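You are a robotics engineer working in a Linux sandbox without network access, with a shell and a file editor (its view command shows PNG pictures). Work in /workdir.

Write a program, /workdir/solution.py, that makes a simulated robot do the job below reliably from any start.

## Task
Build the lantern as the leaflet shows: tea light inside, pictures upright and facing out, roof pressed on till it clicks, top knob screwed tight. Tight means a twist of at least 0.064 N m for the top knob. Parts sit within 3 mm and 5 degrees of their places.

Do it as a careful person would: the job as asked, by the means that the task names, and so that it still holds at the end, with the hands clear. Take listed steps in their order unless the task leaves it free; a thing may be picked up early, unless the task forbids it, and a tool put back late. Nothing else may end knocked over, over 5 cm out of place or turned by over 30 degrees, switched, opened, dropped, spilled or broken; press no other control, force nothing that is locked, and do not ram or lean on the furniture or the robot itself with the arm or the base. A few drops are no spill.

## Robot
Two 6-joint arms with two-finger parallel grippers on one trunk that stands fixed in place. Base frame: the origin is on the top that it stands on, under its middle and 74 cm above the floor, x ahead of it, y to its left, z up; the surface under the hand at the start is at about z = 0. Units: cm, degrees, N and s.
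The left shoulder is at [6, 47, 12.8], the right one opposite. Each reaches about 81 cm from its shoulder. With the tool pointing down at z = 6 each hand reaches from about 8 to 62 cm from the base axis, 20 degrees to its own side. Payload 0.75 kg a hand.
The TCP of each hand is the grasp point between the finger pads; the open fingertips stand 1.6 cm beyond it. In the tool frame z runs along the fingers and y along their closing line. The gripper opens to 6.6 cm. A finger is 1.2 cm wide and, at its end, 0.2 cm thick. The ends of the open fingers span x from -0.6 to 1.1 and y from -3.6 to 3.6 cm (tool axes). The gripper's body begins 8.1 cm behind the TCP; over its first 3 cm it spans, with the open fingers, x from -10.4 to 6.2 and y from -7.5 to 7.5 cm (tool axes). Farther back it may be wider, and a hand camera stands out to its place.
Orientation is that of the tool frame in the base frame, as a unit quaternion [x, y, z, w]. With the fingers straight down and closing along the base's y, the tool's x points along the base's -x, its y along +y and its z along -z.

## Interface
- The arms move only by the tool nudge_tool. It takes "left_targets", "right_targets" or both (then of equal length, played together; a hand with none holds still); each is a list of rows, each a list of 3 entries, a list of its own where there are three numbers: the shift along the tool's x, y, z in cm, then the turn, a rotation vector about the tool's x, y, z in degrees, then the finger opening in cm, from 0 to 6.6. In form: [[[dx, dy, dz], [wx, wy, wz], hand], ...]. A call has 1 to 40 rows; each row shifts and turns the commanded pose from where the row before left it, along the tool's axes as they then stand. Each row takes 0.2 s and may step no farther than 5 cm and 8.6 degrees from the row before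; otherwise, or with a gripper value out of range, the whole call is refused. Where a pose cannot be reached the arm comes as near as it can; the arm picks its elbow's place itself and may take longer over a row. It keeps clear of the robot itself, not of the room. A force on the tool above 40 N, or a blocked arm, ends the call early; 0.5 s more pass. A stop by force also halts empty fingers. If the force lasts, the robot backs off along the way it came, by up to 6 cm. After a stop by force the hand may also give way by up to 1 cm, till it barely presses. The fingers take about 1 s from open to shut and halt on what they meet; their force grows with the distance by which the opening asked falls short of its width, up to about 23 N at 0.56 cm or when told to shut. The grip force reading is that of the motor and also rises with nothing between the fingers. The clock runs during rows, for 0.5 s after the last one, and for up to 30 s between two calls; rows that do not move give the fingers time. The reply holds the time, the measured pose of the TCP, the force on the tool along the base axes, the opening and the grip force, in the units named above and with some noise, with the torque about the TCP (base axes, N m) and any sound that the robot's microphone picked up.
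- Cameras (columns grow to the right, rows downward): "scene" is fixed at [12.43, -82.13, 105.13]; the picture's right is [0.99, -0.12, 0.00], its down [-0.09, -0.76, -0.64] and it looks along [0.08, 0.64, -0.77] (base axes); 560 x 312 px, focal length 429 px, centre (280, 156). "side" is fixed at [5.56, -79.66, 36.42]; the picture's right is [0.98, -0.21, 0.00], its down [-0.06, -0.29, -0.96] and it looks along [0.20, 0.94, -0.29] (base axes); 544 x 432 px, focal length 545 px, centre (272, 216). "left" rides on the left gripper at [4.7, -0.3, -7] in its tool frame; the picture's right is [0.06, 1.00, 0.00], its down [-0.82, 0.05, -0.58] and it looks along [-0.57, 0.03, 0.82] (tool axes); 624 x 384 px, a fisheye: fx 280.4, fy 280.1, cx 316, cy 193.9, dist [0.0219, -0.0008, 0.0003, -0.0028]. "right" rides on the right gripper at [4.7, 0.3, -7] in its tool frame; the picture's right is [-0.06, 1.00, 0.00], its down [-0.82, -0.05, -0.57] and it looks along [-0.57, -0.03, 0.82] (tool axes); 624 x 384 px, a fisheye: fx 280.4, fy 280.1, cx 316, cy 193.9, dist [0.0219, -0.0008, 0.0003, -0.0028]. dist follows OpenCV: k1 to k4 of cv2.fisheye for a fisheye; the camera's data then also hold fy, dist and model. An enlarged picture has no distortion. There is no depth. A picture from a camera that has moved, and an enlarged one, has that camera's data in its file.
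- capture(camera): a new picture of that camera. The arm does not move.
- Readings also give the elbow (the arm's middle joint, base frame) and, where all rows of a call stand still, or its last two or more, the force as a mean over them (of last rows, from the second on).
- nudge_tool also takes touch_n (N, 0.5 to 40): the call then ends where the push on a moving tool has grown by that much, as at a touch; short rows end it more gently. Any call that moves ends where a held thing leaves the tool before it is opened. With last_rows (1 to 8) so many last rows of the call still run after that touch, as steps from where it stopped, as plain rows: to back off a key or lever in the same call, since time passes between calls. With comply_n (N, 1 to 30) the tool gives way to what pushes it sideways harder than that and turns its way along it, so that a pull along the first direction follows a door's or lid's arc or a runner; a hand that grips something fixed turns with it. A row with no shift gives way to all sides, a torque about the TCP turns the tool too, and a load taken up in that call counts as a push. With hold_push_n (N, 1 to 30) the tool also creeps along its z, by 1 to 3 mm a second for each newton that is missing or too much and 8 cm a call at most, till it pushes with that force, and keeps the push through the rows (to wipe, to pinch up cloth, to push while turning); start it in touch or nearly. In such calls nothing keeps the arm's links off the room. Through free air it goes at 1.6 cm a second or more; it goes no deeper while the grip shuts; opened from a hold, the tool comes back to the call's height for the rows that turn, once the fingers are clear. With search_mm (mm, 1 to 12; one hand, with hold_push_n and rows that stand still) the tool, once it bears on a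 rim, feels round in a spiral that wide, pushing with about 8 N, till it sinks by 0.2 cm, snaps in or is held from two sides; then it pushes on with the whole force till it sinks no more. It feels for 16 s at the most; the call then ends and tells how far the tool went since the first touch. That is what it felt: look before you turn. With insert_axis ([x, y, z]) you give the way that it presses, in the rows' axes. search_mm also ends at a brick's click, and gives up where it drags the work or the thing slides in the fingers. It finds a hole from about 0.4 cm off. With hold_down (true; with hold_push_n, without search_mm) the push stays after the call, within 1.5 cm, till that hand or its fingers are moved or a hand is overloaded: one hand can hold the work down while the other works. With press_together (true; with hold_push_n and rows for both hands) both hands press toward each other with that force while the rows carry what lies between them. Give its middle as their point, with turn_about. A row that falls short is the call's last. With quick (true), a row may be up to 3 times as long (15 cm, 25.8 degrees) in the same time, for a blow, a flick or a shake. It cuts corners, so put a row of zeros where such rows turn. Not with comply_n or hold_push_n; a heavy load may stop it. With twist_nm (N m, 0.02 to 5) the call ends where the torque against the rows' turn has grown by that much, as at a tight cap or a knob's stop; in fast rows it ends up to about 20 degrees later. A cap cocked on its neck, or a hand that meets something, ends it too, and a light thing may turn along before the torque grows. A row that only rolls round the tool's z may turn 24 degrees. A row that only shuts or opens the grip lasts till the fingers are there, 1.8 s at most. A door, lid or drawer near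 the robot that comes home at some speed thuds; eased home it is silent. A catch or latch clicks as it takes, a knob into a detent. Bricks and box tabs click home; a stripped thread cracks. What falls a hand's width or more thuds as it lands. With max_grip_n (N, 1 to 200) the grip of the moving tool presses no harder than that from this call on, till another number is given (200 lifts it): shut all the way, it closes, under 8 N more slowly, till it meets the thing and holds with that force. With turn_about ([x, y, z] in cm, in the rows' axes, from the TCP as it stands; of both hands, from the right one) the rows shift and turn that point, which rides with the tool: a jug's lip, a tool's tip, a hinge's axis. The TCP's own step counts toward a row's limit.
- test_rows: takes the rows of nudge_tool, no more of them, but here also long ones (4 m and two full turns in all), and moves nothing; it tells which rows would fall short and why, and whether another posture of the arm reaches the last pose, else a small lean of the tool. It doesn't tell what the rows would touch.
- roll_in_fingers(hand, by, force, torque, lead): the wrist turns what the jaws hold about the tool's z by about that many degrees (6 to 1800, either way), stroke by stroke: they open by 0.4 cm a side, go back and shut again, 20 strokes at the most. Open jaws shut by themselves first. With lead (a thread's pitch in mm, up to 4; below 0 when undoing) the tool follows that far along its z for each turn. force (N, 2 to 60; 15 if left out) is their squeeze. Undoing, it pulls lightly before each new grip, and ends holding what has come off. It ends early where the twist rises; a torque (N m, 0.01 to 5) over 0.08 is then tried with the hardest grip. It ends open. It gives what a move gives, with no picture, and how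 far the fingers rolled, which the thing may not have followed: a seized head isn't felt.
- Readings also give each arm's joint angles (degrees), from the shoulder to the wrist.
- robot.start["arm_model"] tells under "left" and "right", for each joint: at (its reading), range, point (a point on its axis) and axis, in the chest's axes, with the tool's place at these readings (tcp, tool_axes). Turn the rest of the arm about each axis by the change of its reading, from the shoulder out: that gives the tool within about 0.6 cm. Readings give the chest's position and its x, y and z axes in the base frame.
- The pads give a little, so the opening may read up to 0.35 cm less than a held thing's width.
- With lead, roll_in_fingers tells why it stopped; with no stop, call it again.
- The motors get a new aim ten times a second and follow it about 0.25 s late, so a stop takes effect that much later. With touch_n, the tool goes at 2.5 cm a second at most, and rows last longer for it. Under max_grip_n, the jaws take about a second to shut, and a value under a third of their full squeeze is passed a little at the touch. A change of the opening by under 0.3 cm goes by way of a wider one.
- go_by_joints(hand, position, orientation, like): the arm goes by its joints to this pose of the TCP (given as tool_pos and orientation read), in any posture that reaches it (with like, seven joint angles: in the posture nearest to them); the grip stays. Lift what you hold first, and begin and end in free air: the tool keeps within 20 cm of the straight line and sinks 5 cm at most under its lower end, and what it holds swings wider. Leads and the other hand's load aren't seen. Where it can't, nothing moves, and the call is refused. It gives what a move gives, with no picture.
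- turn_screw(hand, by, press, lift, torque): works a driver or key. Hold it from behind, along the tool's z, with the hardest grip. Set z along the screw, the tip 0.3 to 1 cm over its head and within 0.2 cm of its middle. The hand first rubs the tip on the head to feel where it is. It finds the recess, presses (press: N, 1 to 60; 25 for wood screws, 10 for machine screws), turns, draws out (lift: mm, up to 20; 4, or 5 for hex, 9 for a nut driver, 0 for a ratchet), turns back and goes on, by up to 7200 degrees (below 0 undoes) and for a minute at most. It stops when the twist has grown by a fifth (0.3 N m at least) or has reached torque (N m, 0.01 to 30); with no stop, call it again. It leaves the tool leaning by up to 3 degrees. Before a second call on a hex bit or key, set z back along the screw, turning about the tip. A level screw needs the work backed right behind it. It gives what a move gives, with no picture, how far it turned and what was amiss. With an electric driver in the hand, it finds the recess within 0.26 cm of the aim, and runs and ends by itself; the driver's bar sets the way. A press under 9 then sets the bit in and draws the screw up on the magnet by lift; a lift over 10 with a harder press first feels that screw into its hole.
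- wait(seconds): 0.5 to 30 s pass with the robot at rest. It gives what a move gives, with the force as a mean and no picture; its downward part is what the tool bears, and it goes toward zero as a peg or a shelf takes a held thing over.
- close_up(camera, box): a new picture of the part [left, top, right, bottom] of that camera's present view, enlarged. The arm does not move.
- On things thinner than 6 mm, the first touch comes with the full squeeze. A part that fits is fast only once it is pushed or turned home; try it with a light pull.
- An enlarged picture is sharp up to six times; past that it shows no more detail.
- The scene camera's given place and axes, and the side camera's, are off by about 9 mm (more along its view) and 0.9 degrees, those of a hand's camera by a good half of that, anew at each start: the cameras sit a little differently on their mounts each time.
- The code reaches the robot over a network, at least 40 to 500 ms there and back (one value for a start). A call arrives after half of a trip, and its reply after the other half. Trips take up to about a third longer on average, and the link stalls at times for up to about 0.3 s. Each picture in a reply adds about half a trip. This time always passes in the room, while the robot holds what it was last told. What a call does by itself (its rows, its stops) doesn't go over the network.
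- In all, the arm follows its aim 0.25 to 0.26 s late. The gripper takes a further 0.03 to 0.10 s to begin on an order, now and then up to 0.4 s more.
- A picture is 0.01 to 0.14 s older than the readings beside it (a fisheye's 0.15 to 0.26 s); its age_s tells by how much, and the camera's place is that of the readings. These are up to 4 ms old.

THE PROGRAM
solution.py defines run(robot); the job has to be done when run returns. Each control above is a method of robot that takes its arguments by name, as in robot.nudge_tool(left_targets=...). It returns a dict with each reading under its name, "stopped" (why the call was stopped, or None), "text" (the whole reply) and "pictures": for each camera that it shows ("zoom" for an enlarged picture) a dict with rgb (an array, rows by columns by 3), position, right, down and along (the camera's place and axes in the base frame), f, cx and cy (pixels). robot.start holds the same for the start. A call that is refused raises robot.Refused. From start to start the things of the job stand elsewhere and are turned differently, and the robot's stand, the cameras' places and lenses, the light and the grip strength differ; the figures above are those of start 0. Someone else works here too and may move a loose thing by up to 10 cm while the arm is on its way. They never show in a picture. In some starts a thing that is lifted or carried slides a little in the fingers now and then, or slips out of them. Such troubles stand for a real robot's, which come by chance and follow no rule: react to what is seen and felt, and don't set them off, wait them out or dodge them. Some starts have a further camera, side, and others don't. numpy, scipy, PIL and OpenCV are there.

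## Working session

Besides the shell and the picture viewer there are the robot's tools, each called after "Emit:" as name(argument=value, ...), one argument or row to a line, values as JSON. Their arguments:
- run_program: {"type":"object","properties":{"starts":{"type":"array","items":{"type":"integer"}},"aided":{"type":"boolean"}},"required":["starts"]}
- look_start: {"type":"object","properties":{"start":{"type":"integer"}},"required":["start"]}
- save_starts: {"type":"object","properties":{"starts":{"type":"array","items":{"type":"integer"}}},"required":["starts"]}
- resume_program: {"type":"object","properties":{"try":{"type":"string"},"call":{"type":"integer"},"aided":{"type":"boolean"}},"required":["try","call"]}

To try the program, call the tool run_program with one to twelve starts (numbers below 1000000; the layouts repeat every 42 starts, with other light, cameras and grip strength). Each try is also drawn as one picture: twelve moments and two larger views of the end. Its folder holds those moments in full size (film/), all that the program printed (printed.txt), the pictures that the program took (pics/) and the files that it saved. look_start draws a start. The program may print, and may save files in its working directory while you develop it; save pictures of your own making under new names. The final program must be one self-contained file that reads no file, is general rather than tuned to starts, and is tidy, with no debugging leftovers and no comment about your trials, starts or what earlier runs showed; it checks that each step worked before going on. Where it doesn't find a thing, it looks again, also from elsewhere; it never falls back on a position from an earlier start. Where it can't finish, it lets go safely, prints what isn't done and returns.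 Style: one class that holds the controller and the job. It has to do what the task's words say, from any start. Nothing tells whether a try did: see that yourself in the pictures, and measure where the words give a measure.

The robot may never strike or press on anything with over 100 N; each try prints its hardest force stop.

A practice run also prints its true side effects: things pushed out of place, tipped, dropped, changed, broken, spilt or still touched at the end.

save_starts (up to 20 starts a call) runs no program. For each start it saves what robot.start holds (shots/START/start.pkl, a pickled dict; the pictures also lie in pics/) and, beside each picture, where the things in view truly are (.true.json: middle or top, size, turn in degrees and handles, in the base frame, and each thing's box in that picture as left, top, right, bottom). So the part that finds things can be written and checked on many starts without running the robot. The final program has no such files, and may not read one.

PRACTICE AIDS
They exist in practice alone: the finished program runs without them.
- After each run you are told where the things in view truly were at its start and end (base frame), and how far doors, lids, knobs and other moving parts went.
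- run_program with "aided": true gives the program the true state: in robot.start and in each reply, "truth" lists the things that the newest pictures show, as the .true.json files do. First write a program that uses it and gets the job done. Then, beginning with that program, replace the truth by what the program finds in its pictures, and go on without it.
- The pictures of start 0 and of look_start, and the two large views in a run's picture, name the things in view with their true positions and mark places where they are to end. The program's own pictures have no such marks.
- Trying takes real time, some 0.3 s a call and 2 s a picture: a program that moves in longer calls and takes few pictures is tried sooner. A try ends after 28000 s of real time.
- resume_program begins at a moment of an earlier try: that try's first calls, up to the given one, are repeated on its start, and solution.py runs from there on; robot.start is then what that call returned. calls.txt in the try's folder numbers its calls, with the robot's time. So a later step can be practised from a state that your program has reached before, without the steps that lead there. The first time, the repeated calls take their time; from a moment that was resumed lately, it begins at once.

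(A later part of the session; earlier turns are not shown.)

```bash
cd /workdir && ls && wc -l src/*.py && cat src/c_job.py
```

```text
an1.py
an2.py
an3.py
an4.py
an5.py
an6.py
an7.py
an8.py
an9.py
base.py
geo.py
kin.py
lib.py
mk.sh
pics
plot.py
runs
sheet.py
shots
solution.py
src
src_bak1
start0
t_plan.py
t_spot.py
t_sup.py
tmp
vis0.py
  436 src/a_head.py
  428 src/b_core.py
  408 src/c_job.py
   97 src/d_dev.py
    3 src/e_script.py
 1372 total

    # ------------------------------------------------------------ planning

    def effort(self, arm, poses, opening, *touched):
        """Cost of taking the hand through the poses: strained postures and want of clearance."""
        cost, angles = 0.0, None
        for pose in poses:
            angles = self.posture(arm, pose, angles)
            cost += self.strain(arm, angles)
            if cost == np.inf:
                break
            cost += 5 * max(0, 0.8 - self.gap(self.balls(arm, angles, opening)[1], *touched)) ** 2
        return cost

    def vantage(self, arm, target, poses, facing=None):
        """A posture from which the arm sees the target, clear of the other hand at its poses.

        facing is a direction from which, or from behind which, the view should be slanting.
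        """
        worker = self.other(arm)
        busy = [self.balls(worker, self.posture(worker, pose), 3)[1] for pose in poses]
        everywhere = np.concatenate(busy)
        choices = []
        for yaw, far, pitch, lean in product(range(0, 360, 15), (22, 25, 29, 34, 40), (18, 28, 40), (10, 25, 40)):
            sight = (turn(z=yaw) @ turn(y=pitch))[:3, 0]
            slant = 0 if facing is None else abs(turn(z=yaw)[:3, 0] @ facing) - 0.72
            choices.append((far / 6 + abs(pitch - 28) / 25 + abs(55 - lean - pitch) / 40 + 12 * slant ** 2,
                            shift(*(target - far * sight)) @ downward(yaw, lean) @ shift(*-arm.mount[:3, 3])))
        best = np.inf, None
        for cost, pose in sorted(choices, key=lambda choice: choice[0]):
            if cost > best[0]:
                break
            eye = apply(pose, arm.mount[:3, 3])
            sights = np.c_[np.linspace(eye, target, 8)[:-2], np.linspace(1, 2.5, 6)]
            hand = np.c_[apply(pose, HAND_BALLS[:, :3]), HAND_BALLS[:, 3]]
            if self.apart(hand, everywhere) < 3 or self.apart(sights, busy[0]) < 0 or self.gap(sights[:4]) < 0:
                continue
            angles = self.posture(arm, pose)
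            cost += self.strain(arm, angles)
            if cost < best[0]:
                balls = self.balls(arm, angles, OPEN)[1]
                if min(self.gap(balls), self.apart(balls, everywhere)) > 3:
                    best = cost, angles
        return best[1]

    def panel_plan(self):
        """(panel, arm, grip, seat) for the panel to be set next, out of the easiest sharing of all."""
        panels = [panel for panel in self.panels if panel.seat is None]
        seats = [seat for seat in PANEL_SEATS if not any(panel.seat is seat for panel in self.panels)]
        table = {}
        for arm, side, lean in product(self.arms, (-90, 90), (0, 8, 16, 24, 32)):
            grip = shift(0, -np.sign(side) * 1.0, PANEL_HEIGHT - 1.5) @ downward(side, lean) @ shift(*-PINCH)
            takes = [self.effort(arm, [shift(z=z) @ panel.pose @ grip for z in (4, 0)], 2, *self.panels)
                     for panel in panels]
            gives = [self.effort(arm, [self.frame.pose @ shift(z=9.5) @ seat @ grip], 0.3) for seat in seats]
            for (i, take), (j, give) in product(enumerate(takes), enumerate(gives)):
                cost = 0.4 * take + give + (lean / 20) ** 2 + 1
                if (i, j) not in table or cost < table[i, j][0]:
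                    table[i, j] = min(cost, 1e3), arm, grip
        order = min(permutations(range(len(seats))), key=lambda o: sum(table[pair][0] for pair in enumerate(o)))
        i, j = min(enumerate(order), key=lambda pair: table[pair][0])
        return panels[i], *table[i, j][1:], seats[j]

    def loose_plan(self, thing, places, hover, touched, leans):
        """The easiest way to bring a thing from the bench to one of the places."""
        best = Record(cost=np.inf)
        for arm, lean in product(self.arms, leans):
            grip = self.top_grip(thing, lean)
            give, place = min((self.effort(arm, [shift(z=z) @ place @ grip for z in (hover, 0)], thing.width,
                                           thing, *touched) + (lean / 18) ** 2, i) for i, place in enumerate(places))
            if give < best.cost:
                take, yaw = self.easiest_take(arm, thing, thing.pose, grip)
                if take + give < best.cost:
                    best = Record(cost=take + give, arm=arm, grip=grip, yaw=yaw, place=place)
        return best

    @staticmethod
    def top_grip(thing, lean):
        along, height = thing.pinch
        return shift(z=height + abs(lean) / 100) @ downward(0, lean) @ shift(-along, 0, -PINCH[2])

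    def easiest_take(self, arm, thing, pose, grip):
        """(cost, yaw) of the best turn of the grip about a thing that stands at the pose."""
        return min((self.effort(arm, [shift(z=z) @ pose @ turn(z=yaw) @ grip for z in (6, 0)],
                                thing.width + 2.2, thing), yaw) for yaw in thing.spins)

    def free_spot(self, thing):
        """The clear place on the bench where both hands get at the thing most easily."""
        def cost(place):
            room = self.gap(np.array([[*place[:2, 3], 1, thing.model.radius]]), thing)
            if room < 2:
                return np.inf
            takes = [self.easiest_take(arm, thing, place, self.top_grip(thing, 0))[0] for arm in self.arms]
            return sum(takes) - 0.2 * min(room, 6) + 0.01 * norm((place - thing.pose)[:2, 3])

        return min((shift(*point) for point in box(range(8, 38, 3), range(-9, 10, 3), [0])), key=cost)

    @staticmethod
    def hover(thing, seat):
        """Height over its seat at which a carried thing clears the lantern."""
        return max(thing.mouth, POST_TOP - seat[2, 3]) + 2.5

    def lantern(self):
        return [self.nest, self.frame] + [thing for thing in self.things if thing.seat is not None]

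    # ------------------------------------------------------------ finding

    def lookouts(self):
        return [(arm, shift(x, side * y, z) @ downward(side * yaw, -5))
                for x, y, z, yaw in LOOKOUTS for arm, side in zip(self.arms, (1, -1))]

    def look_out(self, arm, pose):
        angles = self.posture(arm, pose)
        arm.grip = OPEN
        self.travel(arm, angles)
        return self.take_stock(arm)

    def survey(self):
        """Looks over the bench from both hands till the frame, the racks and the pictures are made out."""
        views, lookouts = [], self.lookouts()
        for count, (arm, pose) in enumerate(lookouts[0:8:2] + lookouts[1:8:2] + lookouts[8:] + lookouts[:8]):
            views.append((self.look_out(arm, pose), arm.angles))
            if count == 7:
                for view, angles in views:
                    view.pose = forward(view.arm, angles + self.slip(view.arm, angles))[0] @ view.arm.mount
                for _, place in spot([view for view, _ in views], LEAFLET)[:1]:
                    self.put(self.leaflet, place, doubt(1, 1, 0.02, 0.1, 0.1, 2))
            self.surveyed = self.frame.pose is not None and all(panel.clarity for panel in self.panels)
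            if count >= 7 and self.surveyed:
                return
        raise RuntimeError("the frame or the panels can't be made out")

    def find(self, thing):
        """Searches for a loose thing, first from the places that face where it was last."""
        def remoteness(lookout):
            return norm((lookout[1] @ shift(-14, 0, 23) - thing.origin)[:2, 3])

        for arm, pose in sorted(self.lookouts(), key=remoteness):
            if thing.pose is None:
                self.look_out(arm, pose)
        if thing.pose is None:
            raise RuntimeError(f"the {thing.name} can't be found")

    # ------------------------------------------------------------ handling

    def grasp(self, arm, thing, grip):
        """Takes the thing with the tool at grip (in the thing's axes), looking on the way down."""
        arm.grip = min(thing.width + 2.2, OPEN)
        self.park(self.other(arm))
        self.travel(arm, self.posture(arm, shift(z=6) @ thing.pose @ grip))
        for height in (3.5, 1.5, 0):
            thing.origin = thing.pose
            view = self.look(arm, apply(thing.pose, thing.model.corners))
            for rack in self.racks:
                self.match(view, rack)
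            self.loosen(thing, doubt(0.1, 0.1, 0, 0, 0, 0.5))
            if not self.match(view, thing, 0.45, doubt(1, 1, 0, 0, 0, 8)):
                self.forget(thing)
                raise RuntimeError(f"the {thing.name} is not where it was")
            self.lower(arm, inv(grip), thing.pose, height, 2)
        self.set_grip(arm, SHUT)
        if not self.holds(arm, thing):
            self.set_grip(arm, thing.width + 2.2)
            self.forget(thing)
            raise RuntimeError(f"the fingers missed the {thing.name}")
        arm.load, thing.holder, thing.origin = thing, arm, thing.pose
        held = inv(arm.pose) @ thing.pose
        self.put(thing, arm.pose @ shift(y=-held[1, 3]) @ held, doubt(0.1, 0.1, 0.1, 1.5, 1.5, 1.5))
        self.lift(arm, 5)

    def lift(self, arm, height):
        start = arm.pose
        upright = shift(*start[:3, 3])
        for rise in (1.0, height - 1.0):
            self.steer(arm, inv(start) @ upright, upright, rise)

    def release(self, arm, room):
        """Opens the fingers by so much and leaves the thing where it was held."""
        pose, thing = arm.load.pose, self.drop(arm)
        self.put(thing, pose, doubt(0.15, 0.15, 0.2, 1.5, 1.5, 1.5), self.frame)
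        self.set_grip(arm, thing.width + room)

    def set_down(self, arm, place):
        """Stands the held thing at a place on the bench or in a rack."""
        thing = arm.load
        self.travel(arm, self.posture(arm, shift(z=4) @ place @ inv(thing.in_hand)))
        view = self.look(arm, apply(thing.pose, thing.model.corners), 80)
        for rack in self.racks:
            self.match(view, rack)
        self.match(view, thing, 0.35, SLIDE)
        self.lower(arm, thing.in_hand, place, 2.2, 1)
        self.lower(arm, thing.in_hand, place, -1, 0.3, 0.8)
        self.release(arm, 2)
        self.put(thing, place, doubt(0.5, 0.5, 0.02, 0.1, 0.1, 3))
        self.lift(arm, 6)

    def fetch(self, thing, seats, leans):
        """Takes a loose thing in a hand that reaches one of its seats, by way of the other if need be."""
        def plan():
            return self.loose_plan(thing, [self.frame.pose @ seat for seat in seats],
                                   self.hover(thing, seats[0]), self.lantern(), leans)

        def take(way):
            self.spin(thing, way.yaw)
            self.grasp(way.arm, thing, way.grip)

        self.find(thing)
        direct = plan()
        if direct.cost > 2.6:
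            place = self.free_spot(thing)
            places = [place @ turn(z=yaw) for yaw in range(0, 360, 30)]
            relay = self.loose_plan(thing, places, 4, [], (0, 10, -10, 20, -20, 30, -30))
            if relay.cost + 1 < direct.cost:
                take(relay)
                self.set_down(relay.arm, places[relay.place])
                direct = plan()
        if direct.cost == np.inf:
            raise RuntimeError(f"the {thing.name} is out of reach")
        take(direct)
        thing.goal = seats[direct.place]

    def watch(self, arm, thing):
        """Measures the thing and the lantern from both hands; False if neither finds the thing."""
        self.loosen(thing, doubt(0.02, 0.02, 0.02, 0.2, 0.2, 0.2))
        self.loosen(self.frame, doubt(0.01, 0.01, 0, 0, 0, 0.05))
        lantern = apply(self.frame.pose, FRAME.corners)
        seen = []
        for camera, part in ((arm, np.zeros((1, 3))), (self.other(arm), thing.model.corners)):
            view = self.look(camera, np.r_[lantern, apply(thing.pose, part)], 10)
            for fixed in [self.nest, self.frame] + [self.roof] * (thing is self.knob):
                self.match(view, fixed)
            seen.append(self.match(view, thing, 0.35, SLIDE))
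        return any(seen)

    def carry(self, thing, rolls=(0,)):
        """Brings the held thing over its seat and the other hand's camera to where it sees both."""
        arm, watcher = thing.holder, self.other(thing.holder)
        target = self.frame.pose @ thing.goal
        poses = [target @ shift(z=z) @ inv(thing.in_hand) @ turn(z=roll)
                 for roll in rolls for z in (self.hover(thing, thing.goal), thing.mouth, 0)]
        self.travel(arm, self.posture(arm, poses[0]))
        watcher.grip = OPEN
        self.travel(watcher, self.vantage(watcher, apply(target, np.array([0, 0, thing.mouth])), poses,
                                          target[:3, 0] if thing.model is PANEL else None))
        self.watch(arm, thing)
        return arm

    def line_up(self, arm, seat):
        """Holds the thing just over the mouth of its seat, until a new look agrees."""
        thing = arm.load
        for _ in range(4):
            self.lower(arm, thing.in_hand, self.frame.pose @ seat, thing.mouth + 0.9, 2)
            self.watch(arm, thing)
            offset = self.offset(arm, thing.in_hand, self.frame.pose @ seat)
            if norm(offset[:2]) < 0.35 and norm(offset[3:]) < 2.5 * DEG:
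                return
            self.steer(arm, thing.in_hand, self.frame.pose @ seat, thing.mouth + 1.5 - offset[2], 0.9)

    def enter(self, arm, depth, patience=0.7):
        """Lets the held thing down till it is so deep in its seat or clicks, lifting it where it catches."""
        thing, self.clicked = arm.load, False
        for attempt in range(12):
            trial = thing.goal @ turn(z=137 * attempt) @ shift(0.03 * attempt ** 0.5) @ turn(z=-137 * attempt)
            self.line_up(arm, trial)
            if self.lower(arm, thing.in_hand, self.frame.pose @ trial, thing.mouth - depth, 0.3, patience):
                return
            if thing is self.roof and self.clicked:
                return
            self.steer(arm, thing.in_hand, self.frame.pose @ trial, 1.6, 0)
        self.set_down(arm, thing.origin)
        raise RuntimeError(f"the {thing.name} does not go in")

    def leave(self, arm, room, rise):
        """Lets go of the thing in its seat, if it has got there, and draws the hand up."""
        thing = arm.load
        if self.offset(arm, thing.in_hand, self.frame.pose @ thing.goal)[2] > 0.6:
            raise RuntimeError(f"the {thing.name} sticks above its seat")
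        self.release(arm, room)
        self.lift(arm, rise)
        thing.seat = thing.goal
        self.put(thing, self.frame.pose @ thing.seat, doubt(0.06, 0.06, 0.04, 0.3, 0.3, 0.3), self.frame)

    def roll(self, arm, angle):
        """Turns the wrist about the fingers; gives the twist against it."""
        reply = self.send(arm, [arm.aim @ turn(z=angle / 2), arm.aim @ turn(z=angle)])
        return -arm.read[:3, 2] @ reply[arm.name + "_wrist_torque"]

    def stroke(self, arm):
        """Turns the knob as far as the wrist goes, or till the twist shows it to be tight."""
        self.set_grip(arm, SHUT)
        while arm.sense * arm.angles[5] < STROKE * DEG and self.holds(arm, self.knob) and not self.tight:
            self.twists.append(self.roll(arm, self.pace))
            idle = np.median(self.twists)
            recent = np.array(self.twists[-3:]) - idle
            self.pace = 3 if recent.max() > 0.055 else 10
            self.tight = len(self.twists) > 20 and (recent.mean() > 0.09 or recent[-1] > 0.19)
        self.set_grip(arm, 4)

    def back_off(self):
        """Draws both hands straight up, clear of whatever they were at."""
        for arm in self.arms:
            if not arm.load and arm.grip == SHUT:
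                self.set_grip(arm, min(arm.opening + 1.4, OPEN))
            ceiling = 21 if norm((arm.pose - self.frame.pose)[:2, 3]) < 10 else 14
            if arm.pose[2, 3] < ceiling - 2:
                self.lift(arm, min(ceiling - arm.pose[2, 3], 10))
            if not arm.load:
                self.take_stock(arm)

    # ------------------------------------------------------------ the job

    def set_light(self):
        if not self.light.holder:
            self.fetch(self.light, [shift(z=FLOOR) @ turn(z=yaw) for yaw in QUARTERS], [0])
        arm = self.carry(self.light)
        self.enter(arm, 0.3)
        self.lower(arm, self.light.in_hand, self.frame.pose @ self.light.goal, 0, 0.3, 0.4)
        self.leave(arm, 0.9, 11)

    def set_panel(self):
        panel = next((panel for panel in self.panels if panel.holder), None)
        if panel is None:
            panel, arm, grip, panel.goal = self.panel_plan()
            self.grasp(arm, panel, grip)
        arm = self.carry(panel)
        self.enter(arm, 0.6)
        self.watch(arm, panel)
        self.lower(arm, panel.in_hand, self.frame.pose @ panel.goal, 0.1, 0.8, 1.0)
        self.leave(arm, 1.4, 5)

    def set_roof(self):
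        if not self.roof.holder:
            self.fetch(self.roof, [shift(z=ROOF_SEAT) @ turn(z=yaw) for yaw in QUARTERS], (0, -10, 10, -20, 20))
        arm = self.carry(self.roof)
        self.enter(arm, 3, 1.6)
        self.leave(arm, 1.6, 6)

    def set_knob(self):
        """Stands the knob on the roof's stud and gives it its first turn."""
        knob = self.knob
        if not knob.holder:
            self.fetch(knob, [shift(z=KNOB_SEAT) @ turn(z=yaw) for yaw in QUARTERS], [0])
        angles = self.posture(knob.holder, self.frame.pose @ knob.goal @ inv(knob.in_hand))
        if angles is not None:
            knob.goal = knob.goal @ turn(z=knob.holder.sense * angles[5] / DEG + STROKE)
        arm = self.screwer = self.carry(knob, range(0, 2 * STROKE + 1, 45))
        self.line_up(arm, knob.goal)
        self.lower(arm, knob.in_hand, self.frame.pose @ knob.goal, -1, 0.25, 0.7)
        pose = knob.pose
        self.put(self.drop(arm), pose, doubt(0.1, 0.1, 0.15, 1, 1, 0.1), self.roof)
        knob.seat, self.pace = knob.goal, 10
        self.stroke(arm)

    def tighten(self):
        """Screws the knob down stroke by stroke, centring the open fingers on it in between."""
        arm, knob = self.screwer, self.knob
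        for _ in range(16):
            errors = []
            for share in (0.5, 1):
                self.roll(arm, share * (-STROKE - arm.sense * arm.angles[5] / DEG))
                self.loosen(knob, doubt(0, 0, 0.1, 0, 0, 0))
                if not self.watch(arm, knob):
                    self.forget(knob)
                    raise RuntimeError("the top knob has come off")
                errors.append(apply(arm.pose, PINCH * [0, 0, 1]) - apply(self.roof.pose, np.array([0, 0, 5.1])))
                self.send(arm, [shift(*-0.5 * np.mean(errors, 0)) @ arm.aim])
            self.stroke(arm)
            if self.tight:
                self.lift(arm, 5)
                return
        raise RuntimeError("the top knob does not tighten")

    def steps_left(self):
        return [(name, step) for name, step, done in (
            ("survey", self.survey, self.surveyed),
            ("tea light", self.set_light, self.light.seat is not None),
            *[("panel", self.set_panel, panel.seat is not None) for panel in self.panels],
            ("roof", self.set_roof, self.roof.seat is not None),
            ("top knob", self.set_knob, self.knob.seat is not None),
            ("tightening", self.tighten, self.tight)) if not done]

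    def build(self):
        troubles = 0
        while self.steps_left() and troubles < 8:
            try:
                self.steps_left()[0][1]()
            except RuntimeError as trouble:
                print("Setback:", trouble)
                troubles += 1
                self.back_off()
        for arm in self.arms:
            if arm.load:
                self.set_down(arm, arm.load.origin)
            self.park(arm)
        print("Not done:", *[name for name, _ in self.steps_left()]) if self.steps_left() else print("Done.")


PANEL_SEATS = [turn(z=yaw) @ shift(GROOVE, 0, FLOOR) for yaw in QUARTERS]
ROOF_SEAT, KNOB_SEAT = 9.2, 13.7
STROKE = 135
SLIDE = doubt(0.4, 0.4, 0.4, 5, 5, 5)
# Where the left hand looks from (x, y, z, yaw); the right one mirrors it.
LOOKOUTS = ((14, 14, 25, -20), (26, 16, 22, -95), (28, 26, 23, -145), (16, 28, 26, -15),
            (20, 26, 24, 175), (24, 34, 24, 50), (16, 14, 24, -130), (28, 14, 22, 10))


def run(robot):
    LanternBuilder(robot).build()
```

```bash
cd /workdir && cat src/b_core.py
```

```text
# ---------------------------------------------------------------- the controller and the job

JOINTS = [0, 1, 3, 4, 5, 6]
# Standard deviations: joint offsets, sag under load, play in the joints, camera mount.
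PLAY = np.array([0.35, 0.5, 0.6, 0.7, 0.7, 0.6]) * DEG
ARM_DOUBT = np.r_[[2.5 * DEG] * 6, [2 * DEG] * 6, PLAY, [0.45] * 3, [0.4 * DEG] * 3]
OPEN, SHUT = 6.6, 0.0


def doubt(*values):
    """Standard deviations of a pose, given in cm and degrees."""
    return np.array(values) * [1, 1, 1, DEG, DEG, DEG]


class LanternBuilder:
    def __init__(self, robot):
        self.robot = robot
        self.cov = np.zeros((0, 0))
        self.things, self.twists = [], []
        self.surveyed = self.clicked = self.tight = False
        self.arms = [self.add_arm(name) for name in ("left", "right")]
        self.nest, self.frame = self.add("nest", NEST), self.add("frame", FRAME)
        self.racks = [self.add("rack", RACK) for _ in range(2)]
        self.panels = [self.add("panel", PANEL, width=0.3, mouth=POST_TOP - FLOOR, clarity=0) for _ in range(4)]
        self.light = self.add("tea light", LIGHT, width=3.7, mouth=0.47, pinch=[0.35, 0.8], spins=range(0, 360, 15))
        self.roof = self.add("roof", ROOF, width=2.96, mouth=0.6, pinch=[0.35, 3.0], spins=QUARTERS)
        self.knob = self.add("top knob", KNOB, width=2.58, mouth=1.0, pinch=[0.1, 0.3], spins=range(0, 360, 15))
        self.leaflet = self.add("leaflet", LEAFLET)
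        self.body = [Record(model=TRUNK, pose=np.eye(4))] + [
            Record(model=COLUMN, pose=shift(*arm.points[1, :2])) for arm in self.arms]
        self.read(robot.start)
        for arm in self.arms:
            side = np.sign(arm.points[1, 1])
            arm.aim, arm.home = arm.read, self.posture(arm, shift(24, side * 38, 28) @ downward(-side * 25))

    # ------------------------------------------------------------ the filter

    def grow(self, deviations):
        size = len(self.cov)
        self.cov = np.pad(self.cov, (0, len(deviations)))
        self.cov[size:, size:] = np.diag(np.square(deviations))
        return slice(size, len(self.cov))

    def add_arm(self, name):
        start = self.robot.start
        data = start["arm_model"][name]
        chest = rigid(start["chest position"], Rotation.from_matrix(np.transpose(start["chest axes"])))
        axes = np.array(data["axis"])[JOINTS] @ chest[:3, :3].T
        tool = chest @ rigid(data["tcp"], Rotation.from_matrix(np.transpose(data["tool_axes"])))
        view = make_view(start["pictures"][name], np.ones(3, np.float32))
        zero = np.array(data["at"])[JOINTS] * DEG
        return Record(name=name, zero=zero, angles=zero, limits=np.array(data["range"])[JOINTS].T * DEG,
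                      points=apply(chest, np.array(data["point"])[JOINTS]), tool=tool,
                      axes=axes / norm(axes, axis=1, keepdims=True), errors=np.zeros((3, 6)),
                      mount=inv(tool) @ view.pose, gain=view.gain, index=self.grow(ARM_DOUBT),
                      sense=np.sign(axes[5] @ tool[:3, 2]), grip=OPEN, load=None)

    def add(self, name, part, **facts):
        thing = Record(name=name, model=part, pose=None, holder=None, seat=None, origin=np.eye(4),
                       index=self.grow(np.ones(6)), **facts)
        self.things.append(thing)
        return thing

    def known(self, *without):
        return [t for t in self.things if t.pose is not None and not any(t is w for w in without)]

    def other(self, arm):
        return self.arms[arm is self.arms[0]]

    def slip(self, arm, angles):
        """What the true joint angles have beyond the read ones."""
        offset, sag, play = arm.errors
        return offset + sag * levers(arm, angles) + play

    def refresh(self):
        for arm in self.arms:
            arm.pose, arm.twists, _ = forward(arm, arm.angles + self.slip(arm, arm.angles))
            if arm.load:
                arm.load.pose = arm.pose @ arm.load.in_hand

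    def read(self, reply):
        """Takes in a reply's readings; what is known of the play fades as the joints move."""
        for arm in self.arms:
            arm.read = rigid(reply[arm.name + "_tool_pos"], Rotation.from_quat(reply[arm.name + "_orientation"]))
            rough = np.array(reply[arm.name + "_joint angles"])[JOINTS] * DEG
            angles = inverse(arm, arm.read, rough)
            angles = rough if angles is None else angles
            kept = np.exp(-norm(angles - arm.angles) / (40 * DEG))
            play = slice(arm.index.start + 12, arm.index.start + 18)
            arm.errors[2] *= kept
            self.cov[play] *= kept
            self.cov[:, play] *= kept
            self.cov[play, play] += np.diag((1 - kept ** 2) * PLAY ** 2)
            arm.angles, arm.opening = angles, reply[arm.name + "_opening"]
        self.clicked |= any(line.startswith("heard") and ("snap" in line or "click" in line)
                            for line in reply["text"].splitlines())
        self.refresh()

    def adjust(self, step):
        for arm in self.arms:
            arm.errors += step[arm.index][:18].reshape(3, 6)
            arm.mount = arm.mount @ exp(step[arm.index][18:])
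        for thing in self.known():
            if thing.holder:
                thing.in_hand = thing.in_hand @ exp(step[thing.index])
            else:
                thing.pose = thing.pose @ exp(step[thing.index])
        self.refresh()

    def put(self, thing, pose, deviations, base=None):
        """Sets a thing's pose anew, with its doubt counted from the base thing's pose if given."""
        thing.pose = pose
        if thing.holder:
            thing.in_hand = inv(thing.holder.pose) @ pose
        link = np.zeros((6, len(self.cov))) if base is None else adjoint(inv(pose)) @ self.motion(base)
        shared = link @ self.cov
        self.cov[thing.index], self.cov[:, thing.index] = shared, shared.T
        self.cov[thing.index, thing.index] = shared @ link.T + np.diag(deviations ** 2)

    def loosen(self, thing, deviations):
        self.cov[thing.index, thing.index] += np.diag(deviations ** 2)

    def spin(self, thing, yaw):
        """Turns the axes of a symmetric thing about its upright."""
        back = adjoint(turn(z=-yaw))
        thing.pose = thing.pose @ turn(z=yaw)
        self.cov[thing.index] = back @ self.cov[thing.index]
        self.cov[:, thing.index] = self.cov[:, thing.index] @ back.T

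    def arm_motion(self, arm, camera=False):
        """How the tool or its camera moves in the base frame with the filter's state."""
        slopes = np.zeros((6, len(self.cov)))
        slopes[:, arm.index] = np.c_[arm.twists, arm.twists * levers(arm, arm.angles), arm.twists,
                                     adjoint(arm.pose @ arm.mount) * camera]
        return slopes

    def motion(self, thing):
        slopes = self.arm_motion(thing.holder) if thing.holder else np.zeros((6, len(self.cov)))
        if thing.index:
            slopes[:, thing.index] = adjoint(thing.pose)
        return slopes

    # ------------------------------------------------------------ looking

    def look(self, arm, points=None, margin=25):
        """A picture from a hand's camera: all of its view, or enlarged around the points."""
        if points is None:
            picture = self.robot.capture(camera=arm.name)["pictures"][arm.name]
        else:
            arm.lens.pose = arm.pose @ arm.mount
            pixels = np.clip(project(arm.lens, points), 0, arm.lens.size)
            far = norm(points.mean(0) - arm.lens.pose[:3, 3])
            half = np.clip(max(np.ptp(pixels, axis=0).max() / 2 + margin, 2000 / far), 55, 170)
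            middle = np.clip((pixels.min(0) + pixels.max(0)) / 2, half, arm.lens.size - half)
            frame = [int(v) for v in np.r_[middle - half, middle + half]]
            picture = self.robot.close_up(camera=arm.name, box=frame)["pictures"]["zoom"]
        view = make_view(picture, arm.gain)
        view.arm, view.pose, arm.gain = arm, arm.pose @ arm.mount, view.gain
        if points is None:
            arm.lens = Record(focal=view.focal, centre=view.centre, fisheye=view.fisheye, size=view.size)
        return view

    def scenery(self, view, thing):
        """All that may hide the thing or lie behind it."""
        masks = [Record(model=MASKS[side], pose=arm.pose @ shift(y=side * arm.opening / 2))
                 for arm in self.arms for side in (1, -1)]
        masks.append(Record(model=HAND_MASK, pose=self.other(view.arm).pose))
        return self.known(thing) + self.body + masks

    def match(self, view, thing, least=0.5, wider=None, others=None):
        """Fits the thing to the view and updates the filter if enough of its edges are found.

        wider is a doubt that the thing is granted on top where it then fits much better.
        """
        arm = view.arm

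        def relative():
            view.pose = arm.pose @ arm.mount
            return inv(view.pose) @ (thing.pose if thing.index else arm.pose)

        seen = relative()
        slopes = adjoint(inv(thing.pose)) @ (self.motion(thing) - self.arm_motion(arm, camera=True))
        grain = norm(seen[:3, 3]) / min(view.focal[0], 900)
        noise = np.diag(doubt(*[0.005 + 0.25 * grain] * 3, *[0.05 + 1.5 * grain] * 3) ** 2)
        prior = slopes @ self.cov @ slopes.T + noise
        others = self.scenery(view, thing) if others is None else others
        twist, left, support = fit(view, thing.model, thing.pose, others, prior)
        if wider is not None and support < 0.8:
            second = fit(view, thing.model, thing.pose, others, prior + np.diag(wider ** 2))
            if second[2] > max(support + 0.15, least + 0.1):
                self.loosen(thing, wider)
                (twist, left, support), prior = second, prior + np.diag(wider ** 2)
        if support < least or twist @ np.linalg.solve(prior, twist) > 60:
            return False
        gain = self.cov @ slopes.T @ inv(prior)
        goal = seen @ exp((prior - noise) @ np.linalg.solve(prior, twist))
        for _ in range(3):
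            self.adjust(gain @ log(inv(relative()) @ goal))
        relative()
        self.cov -= gain @ (prior - left) @ gain.T
        self.cov = (self.cov + self.cov.T) / 2
        return True

    def match_fingers(self, view):
        """Finds where the camera sits from the outline of its own fingers."""
        arm = view.arm
        part = model(*[((FINGER + [0, arm.opening / 2, 0]) * [1, side, 1], BLACK) for side in (1, -1)])
        ends = part.points[:, 2] > -2
        part.points, part.runs, part.front, part.back = (
            values[ends] for values in (part.points, part.runs, part.front, part.back))
        return self.match(view, Record(name="fingers", model=part, pose=arm.pose, holder=arm, index=None), 0.6, others=[])

    def discover(self, view, thing, least):
        """Spots a thing that stands on the bench and confirms it by its edges."""
        thing.pose = None
        for score, pose in spot([view], thing.model):
            middle = apply(pose, thing.model.probes[0][1]).mean(0, keepdims=True)
            taken = any(distance(other, middle)[0] < 0.5 for other in self.known())
            if score >= least and not taken and norm(middle - view.pose[:3, 3]) < 55:
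                self.put(thing, pose, doubt(1.5, 1.5, 0.02, 0.1, 0.1, 7 if len(thing.model.yaws) > 1 else 0.1))
                if self.match(view, thing, 0.6):
                    return True
                thing.pose = None
        return False

    def read_picture(self, view, panel):
        """Turns the panel's model round, if need be, so that its picture faces +x."""
        eye = apply(inv(panel.pose), view.pose[:3, 3]) - [0, 0, 5]
        points = apply(panel.pose, box([0], np.linspace(-2.6, 2.6, 12), np.linspace(2.8, 7, 10)))
        sight = points - view.pose[:3, 3]
        owner = cast([panel] + self.scenery(view, panel), view.pose[:3, 3], sight / norm(sight, axis=1)[:, None])[3]
        shades = lookup(view.tones[..., 0], project(view, points), np.nan)[owner == 0]
        shades = shades[np.isfinite(shades)]
        clarity = abs(eye[0]) / (eye @ eye) * view.focal[0] * len(shades) / len(points)
        if len(shades) > 70 and clarity > max(panel.clarity, 1.2):
            panel.clarity, panel.contrast = clarity, np.ptp(np.percentile(shades, (8, 80)))
            if (panel.contrast > 0.15) != (eye[0] > 0):
                self.spin(panel, 180)

    def take_stock(self, arm):
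        """Looks from where the hand is: refines what is known and searches for the rest."""
        view = self.look(arm)
        if not arm.load:
            self.match_fingers(view)
        for thing in [self.frame, self.nest] + self.racks:
            if thing.pose is not None:
                self.match(view, thing, 0.55)
        if self.frame.pose is None and self.discover(view, self.frame, 0.45):
            self.put(self.nest, self.frame.pose, doubt(0.06, 0.06, 0.01, 0.05, 0.05, 0.5), self.frame)
            self.match(view, self.nest)
        for rack, panels in zip(self.racks, (self.panels[:2], self.panels[2:])):
            if rack.pose is None and self.discover(view, rack, 0.4):
                for panel, place in zip(panels, (-5, 5)):
                    self.put(panel, rack.pose @ shift(0, place, 0.4), doubt(0.05, 0.5, 0.03, 0.2, 1, 0.3), rack)
        for panel in self.panels:
            if panel.pose is not None and panel.seat is None and self.match(view, panel, 0.55):
                self.read_picture(view, panel)
        for thing, least in ((self.roof, 0.45), (self.knob, 0.55), (self.light, 0.6)):
            if thing.pose is None:
                self.discover(view, thing, least)
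        return view

    # ------------------------------------------------------------ moving

    def posture(self, arm, pose, seed=None):
        """Read joint angles that truly put the tool at the pose, or None if out of range."""
        if seed is None:
            wrist = apply(pose, np.array([0, 0, -20.0])) - arm.points[1]
            ahead = arm.points[4] - arm.points[1]
            swing = np.angle(complex(*wrist[:2]) / complex(*ahead[:2])) * arm.axes[0, 2]
            if norm(wrist) > 60.2:
                return None
            seed = np.r_[arm.zero[0] + swing, np.array([10, 80, 0, 80, 0]) * DEG]
            facing = inv(forward(arm, seed)[0]) @ pose
            seed[5] = arm.sense * np.arctan2(facing[1, 0] - facing[0, 1], facing[0, 0] + facing[1, 1])
        angles = inverse(arm, pose, seed)
        if angles is None:
            return None
        angles = angles - self.slip(arm, angles - self.slip(arm, angles))
        angles[5] = (angles[5] + np.pi) % (2 * np.pi) - np.pi
        return angles

    def strain(self, arm, angles):
        """A posture's cost: nought when at ease, growing toward the limits, infinite beyond."""
        if angles is None:
            return np.inf
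        low, high = arm.limits / DEG
        low[2:5], high[3] = (26, -100, 12), 100
        room = np.minimum(angles / DEG - low, high - angles / DEG) - 4
        if room.min() < 0:
            return np.inf
        return (np.maximum(0, 1 - room / [10, 10, 25, 40, 15, 15]) ** 2) @ [1, 1, 4, 1, 1, 1]

    def balls(self, arm, angles, opening):
        """Spheres that cover the hand and the forearm in a posture."""
        pose, _, joints = forward(arm, angles + self.slip(arm, angles))
        finger = FINGER_BALLS + [0, opening / 2, 0, 0]
        balls = np.r_[finger, finger * [1, -1, 1, 1], HAND_BALLS]
        forearm = np.linspace(joints[4], joints[2], 6)[1:]
        return pose, np.r_[np.c_[apply(pose, balls[:, :3]), balls[:, 3]], np.c_[forearm, [4.5] * 5]]

    def gap(self, balls, *without):
        """Least distance from the spheres to the things and the robot's fixed parts."""
        things = [thing for thing in self.known(*without) if not thing.holder]
        return min((distance(thing, balls[:, :3]) - balls[:, 3]).min() for thing in things + self.body)

    @staticmethod
    def apart(balls, others):
        return (norm(balls[:, None, :3] - others[:, :3], axis=2) - balls[:, 3:] - others[:, 3]).min()

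    def send(self, arm, aims, stride=2.5, rest=1):
        """Leads the arm's aim through read poses in straight pieces."""
        rows, ends, aim = [], [], arm.aim
        for goal in aims:
            step = log(inv(aim) @ goal)
            for left in range(int(max(norm(step[:3]) / stride, norm(step[3:]) / (7 * DEG))) + 1, 0, -1):
                step = log(inv(aim) @ goal) / left
                aim = aim @ exp(step)
                rows.append([step[:3].tolist(), (step[3:] / DEG).tolist(), arm.grip])
                ends.append(aim)
        rows += [[[0, 0, 0], [0, 0, 0], arm.grip]] * rest
        ends += [aim] * rest
        for first in range(0, len(rows), 40):
            reply = self.robot.nudge_tool(**{arm.name + "_targets": rows[first:first + 40]})
            self.read(reply)
            arm.aim = ends[:first + 40][-1]
            halted = reply["stopped"] or "out of reach" in reply["text"] or norm((arm.aim - arm.read)[:3, 3]) > 3.5
            if halted:
                arm.aim = arm.read
            if arm.load and arm.grip == SHUT and not self.holds(arm, arm.load):
                lost = self.drop(arm)
                self.forget(lost)
                raise RuntimeError(f"the {lost.name} left the fingers")
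            if halted:
                raise RuntimeError(f"the {arm.name} arm was stopped")
        return reply

    @staticmethod
    def holds(arm, thing):
        return max(thing.width - 0.6, 0.11) < arm.opening < thing.width + 0.3

    def drop(self, arm):
        thing = arm.load
        arm.load = thing.holder = None
        return thing

    def forget(self, thing):
        """Gives up what was known of a thing's place; a panel is expected where it was taken."""
        if thing.model is PANEL:
            self.put(thing, thing.origin, doubt(0.3, 0.7, 0.1, 1, 2, 1))
        else:
            thing.origin, thing.pose, thing.seat = thing.pose, None, None

    def move(self, arm, pose):
        """Goes straight to a pose nearby, allowing for how far the arm now trails its aim."""
        angles = self.posture(arm, pose, arm.angles)
        if angles is None:
            raise RuntimeError(f"the {arm.name} arm can't reach")
        return self.send(arm, [forward(arm, angles)[0] @ inv(arm.read) @ arm.aim])

    def route(self, arm, angles):
        """The lowest arc through the joints to a posture that keeps clear, and its clearance."""
        partner = self.other(arm)
        partner = self.balls(partner, partner.angles, partner.opening)[1]
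        shares = np.linspace(0, 1, int(np.abs(angles - arm.angles).max() / (5 * DEG)) + 6)[:, None]
        best = None
        for lift in (0, 5, 10, 16, 24, 34):
            arc = np.sin(np.pi * shares) ** 0.7 * lift * DEG * [0, -1, 0, 0, 0.6, 0]
            path = np.clip(arm.angles + shares * (angles - arm.angles) + arc, *(arm.limits + [[0.03], [-0.03]]))
            gaps = []
            for step in path:
                pose, balls = self.balls(arm, step, arm.opening)
                if arm.load:
                    corners = apply(pose @ arm.load.in_hand, arm.load.model.corners)
                    balls = np.r_[np.c_[corners, np.zeros(len(corners))], balls]
                gaps.append(min(self.gap(balls), self.apart(balls, partner) - 1, (balls[:, 2] - balls[:, 3]).min()))
            spare = (gaps - np.minimum(3, np.interp(shares[:, 0], (0, 0.3, 0.7, 1), (gaps[0], 3, 3, gaps[-1])))).min()
            if best is None or spare > best[1] + 0.2:
                best = path[1:], spare
            if spare > -0.4:
                break
        return best

    def travel(self, arm, angles):
        """Goes to a posture through free air; the other arm makes way if it has to."""
        if angles is None:
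            raise RuntimeError(f"the {arm.name} arm can't reach")
        path, spare = self.route(arm, angles)
        partner = self.other(arm)
        if spare < -0.4 and not partner.load and angles is not arm.home:
            self.park(partner)
            path, spare = self.route(arm, angles)
        self.send(arm, [shift(z=0.3) @ forward(arm, step)[0] for step in path], stride=3.5, rest=2)

    def park(self, arm):
        if np.abs(arm.angles - arm.home).max() > 8 * DEG:
            self.travel(arm, arm.home)

    def set_grip(self, arm, opening):
        arm.grip = opening
        self.send(arm, [], rest=3)

    @staticmethod
    def offset(arm, anchor, target):
        """Twist from the target to the anchor, a pose that rides with the tool."""
        return log(inv(target) @ arm.pose @ anchor)

    def steer(self, arm, anchor, target, rise, gain=0.6):
        """One step up or down that also brings the anchor nearer to the target's upright."""
        offset = self.offset(arm, anchor, target)
        aim = offset * (1 - gain)
        aim[2] = offset[2] + rise
        self.move(arm, target @ exp(aim) @ inv(anchor))

    def lower(self, arm, anchor, target, goal, step, patience=2.0):
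        """Steers the anchor down to a height over the target; if held up before, eases off: False."""
        missing, height = 0.0, self.offset(arm, anchor, target)[2]
        while height > goal + 0.05:
            fall = np.clip(0.6 * (height - goal), 0.2, step)
            self.steer(arm, anchor, target, -fall)
            before, height = height, self.offset(arm, anchor, target)[2]
            missing = 0 if before - height > 0.6 * fall else missing + fall - before + height
            if missing > patience and (arm.aim - arm.read)[2, 3] < -0.4:
                self.send(arm, [shift(z=0.7 * missing) @ arm.aim])
                return False
        return True
```

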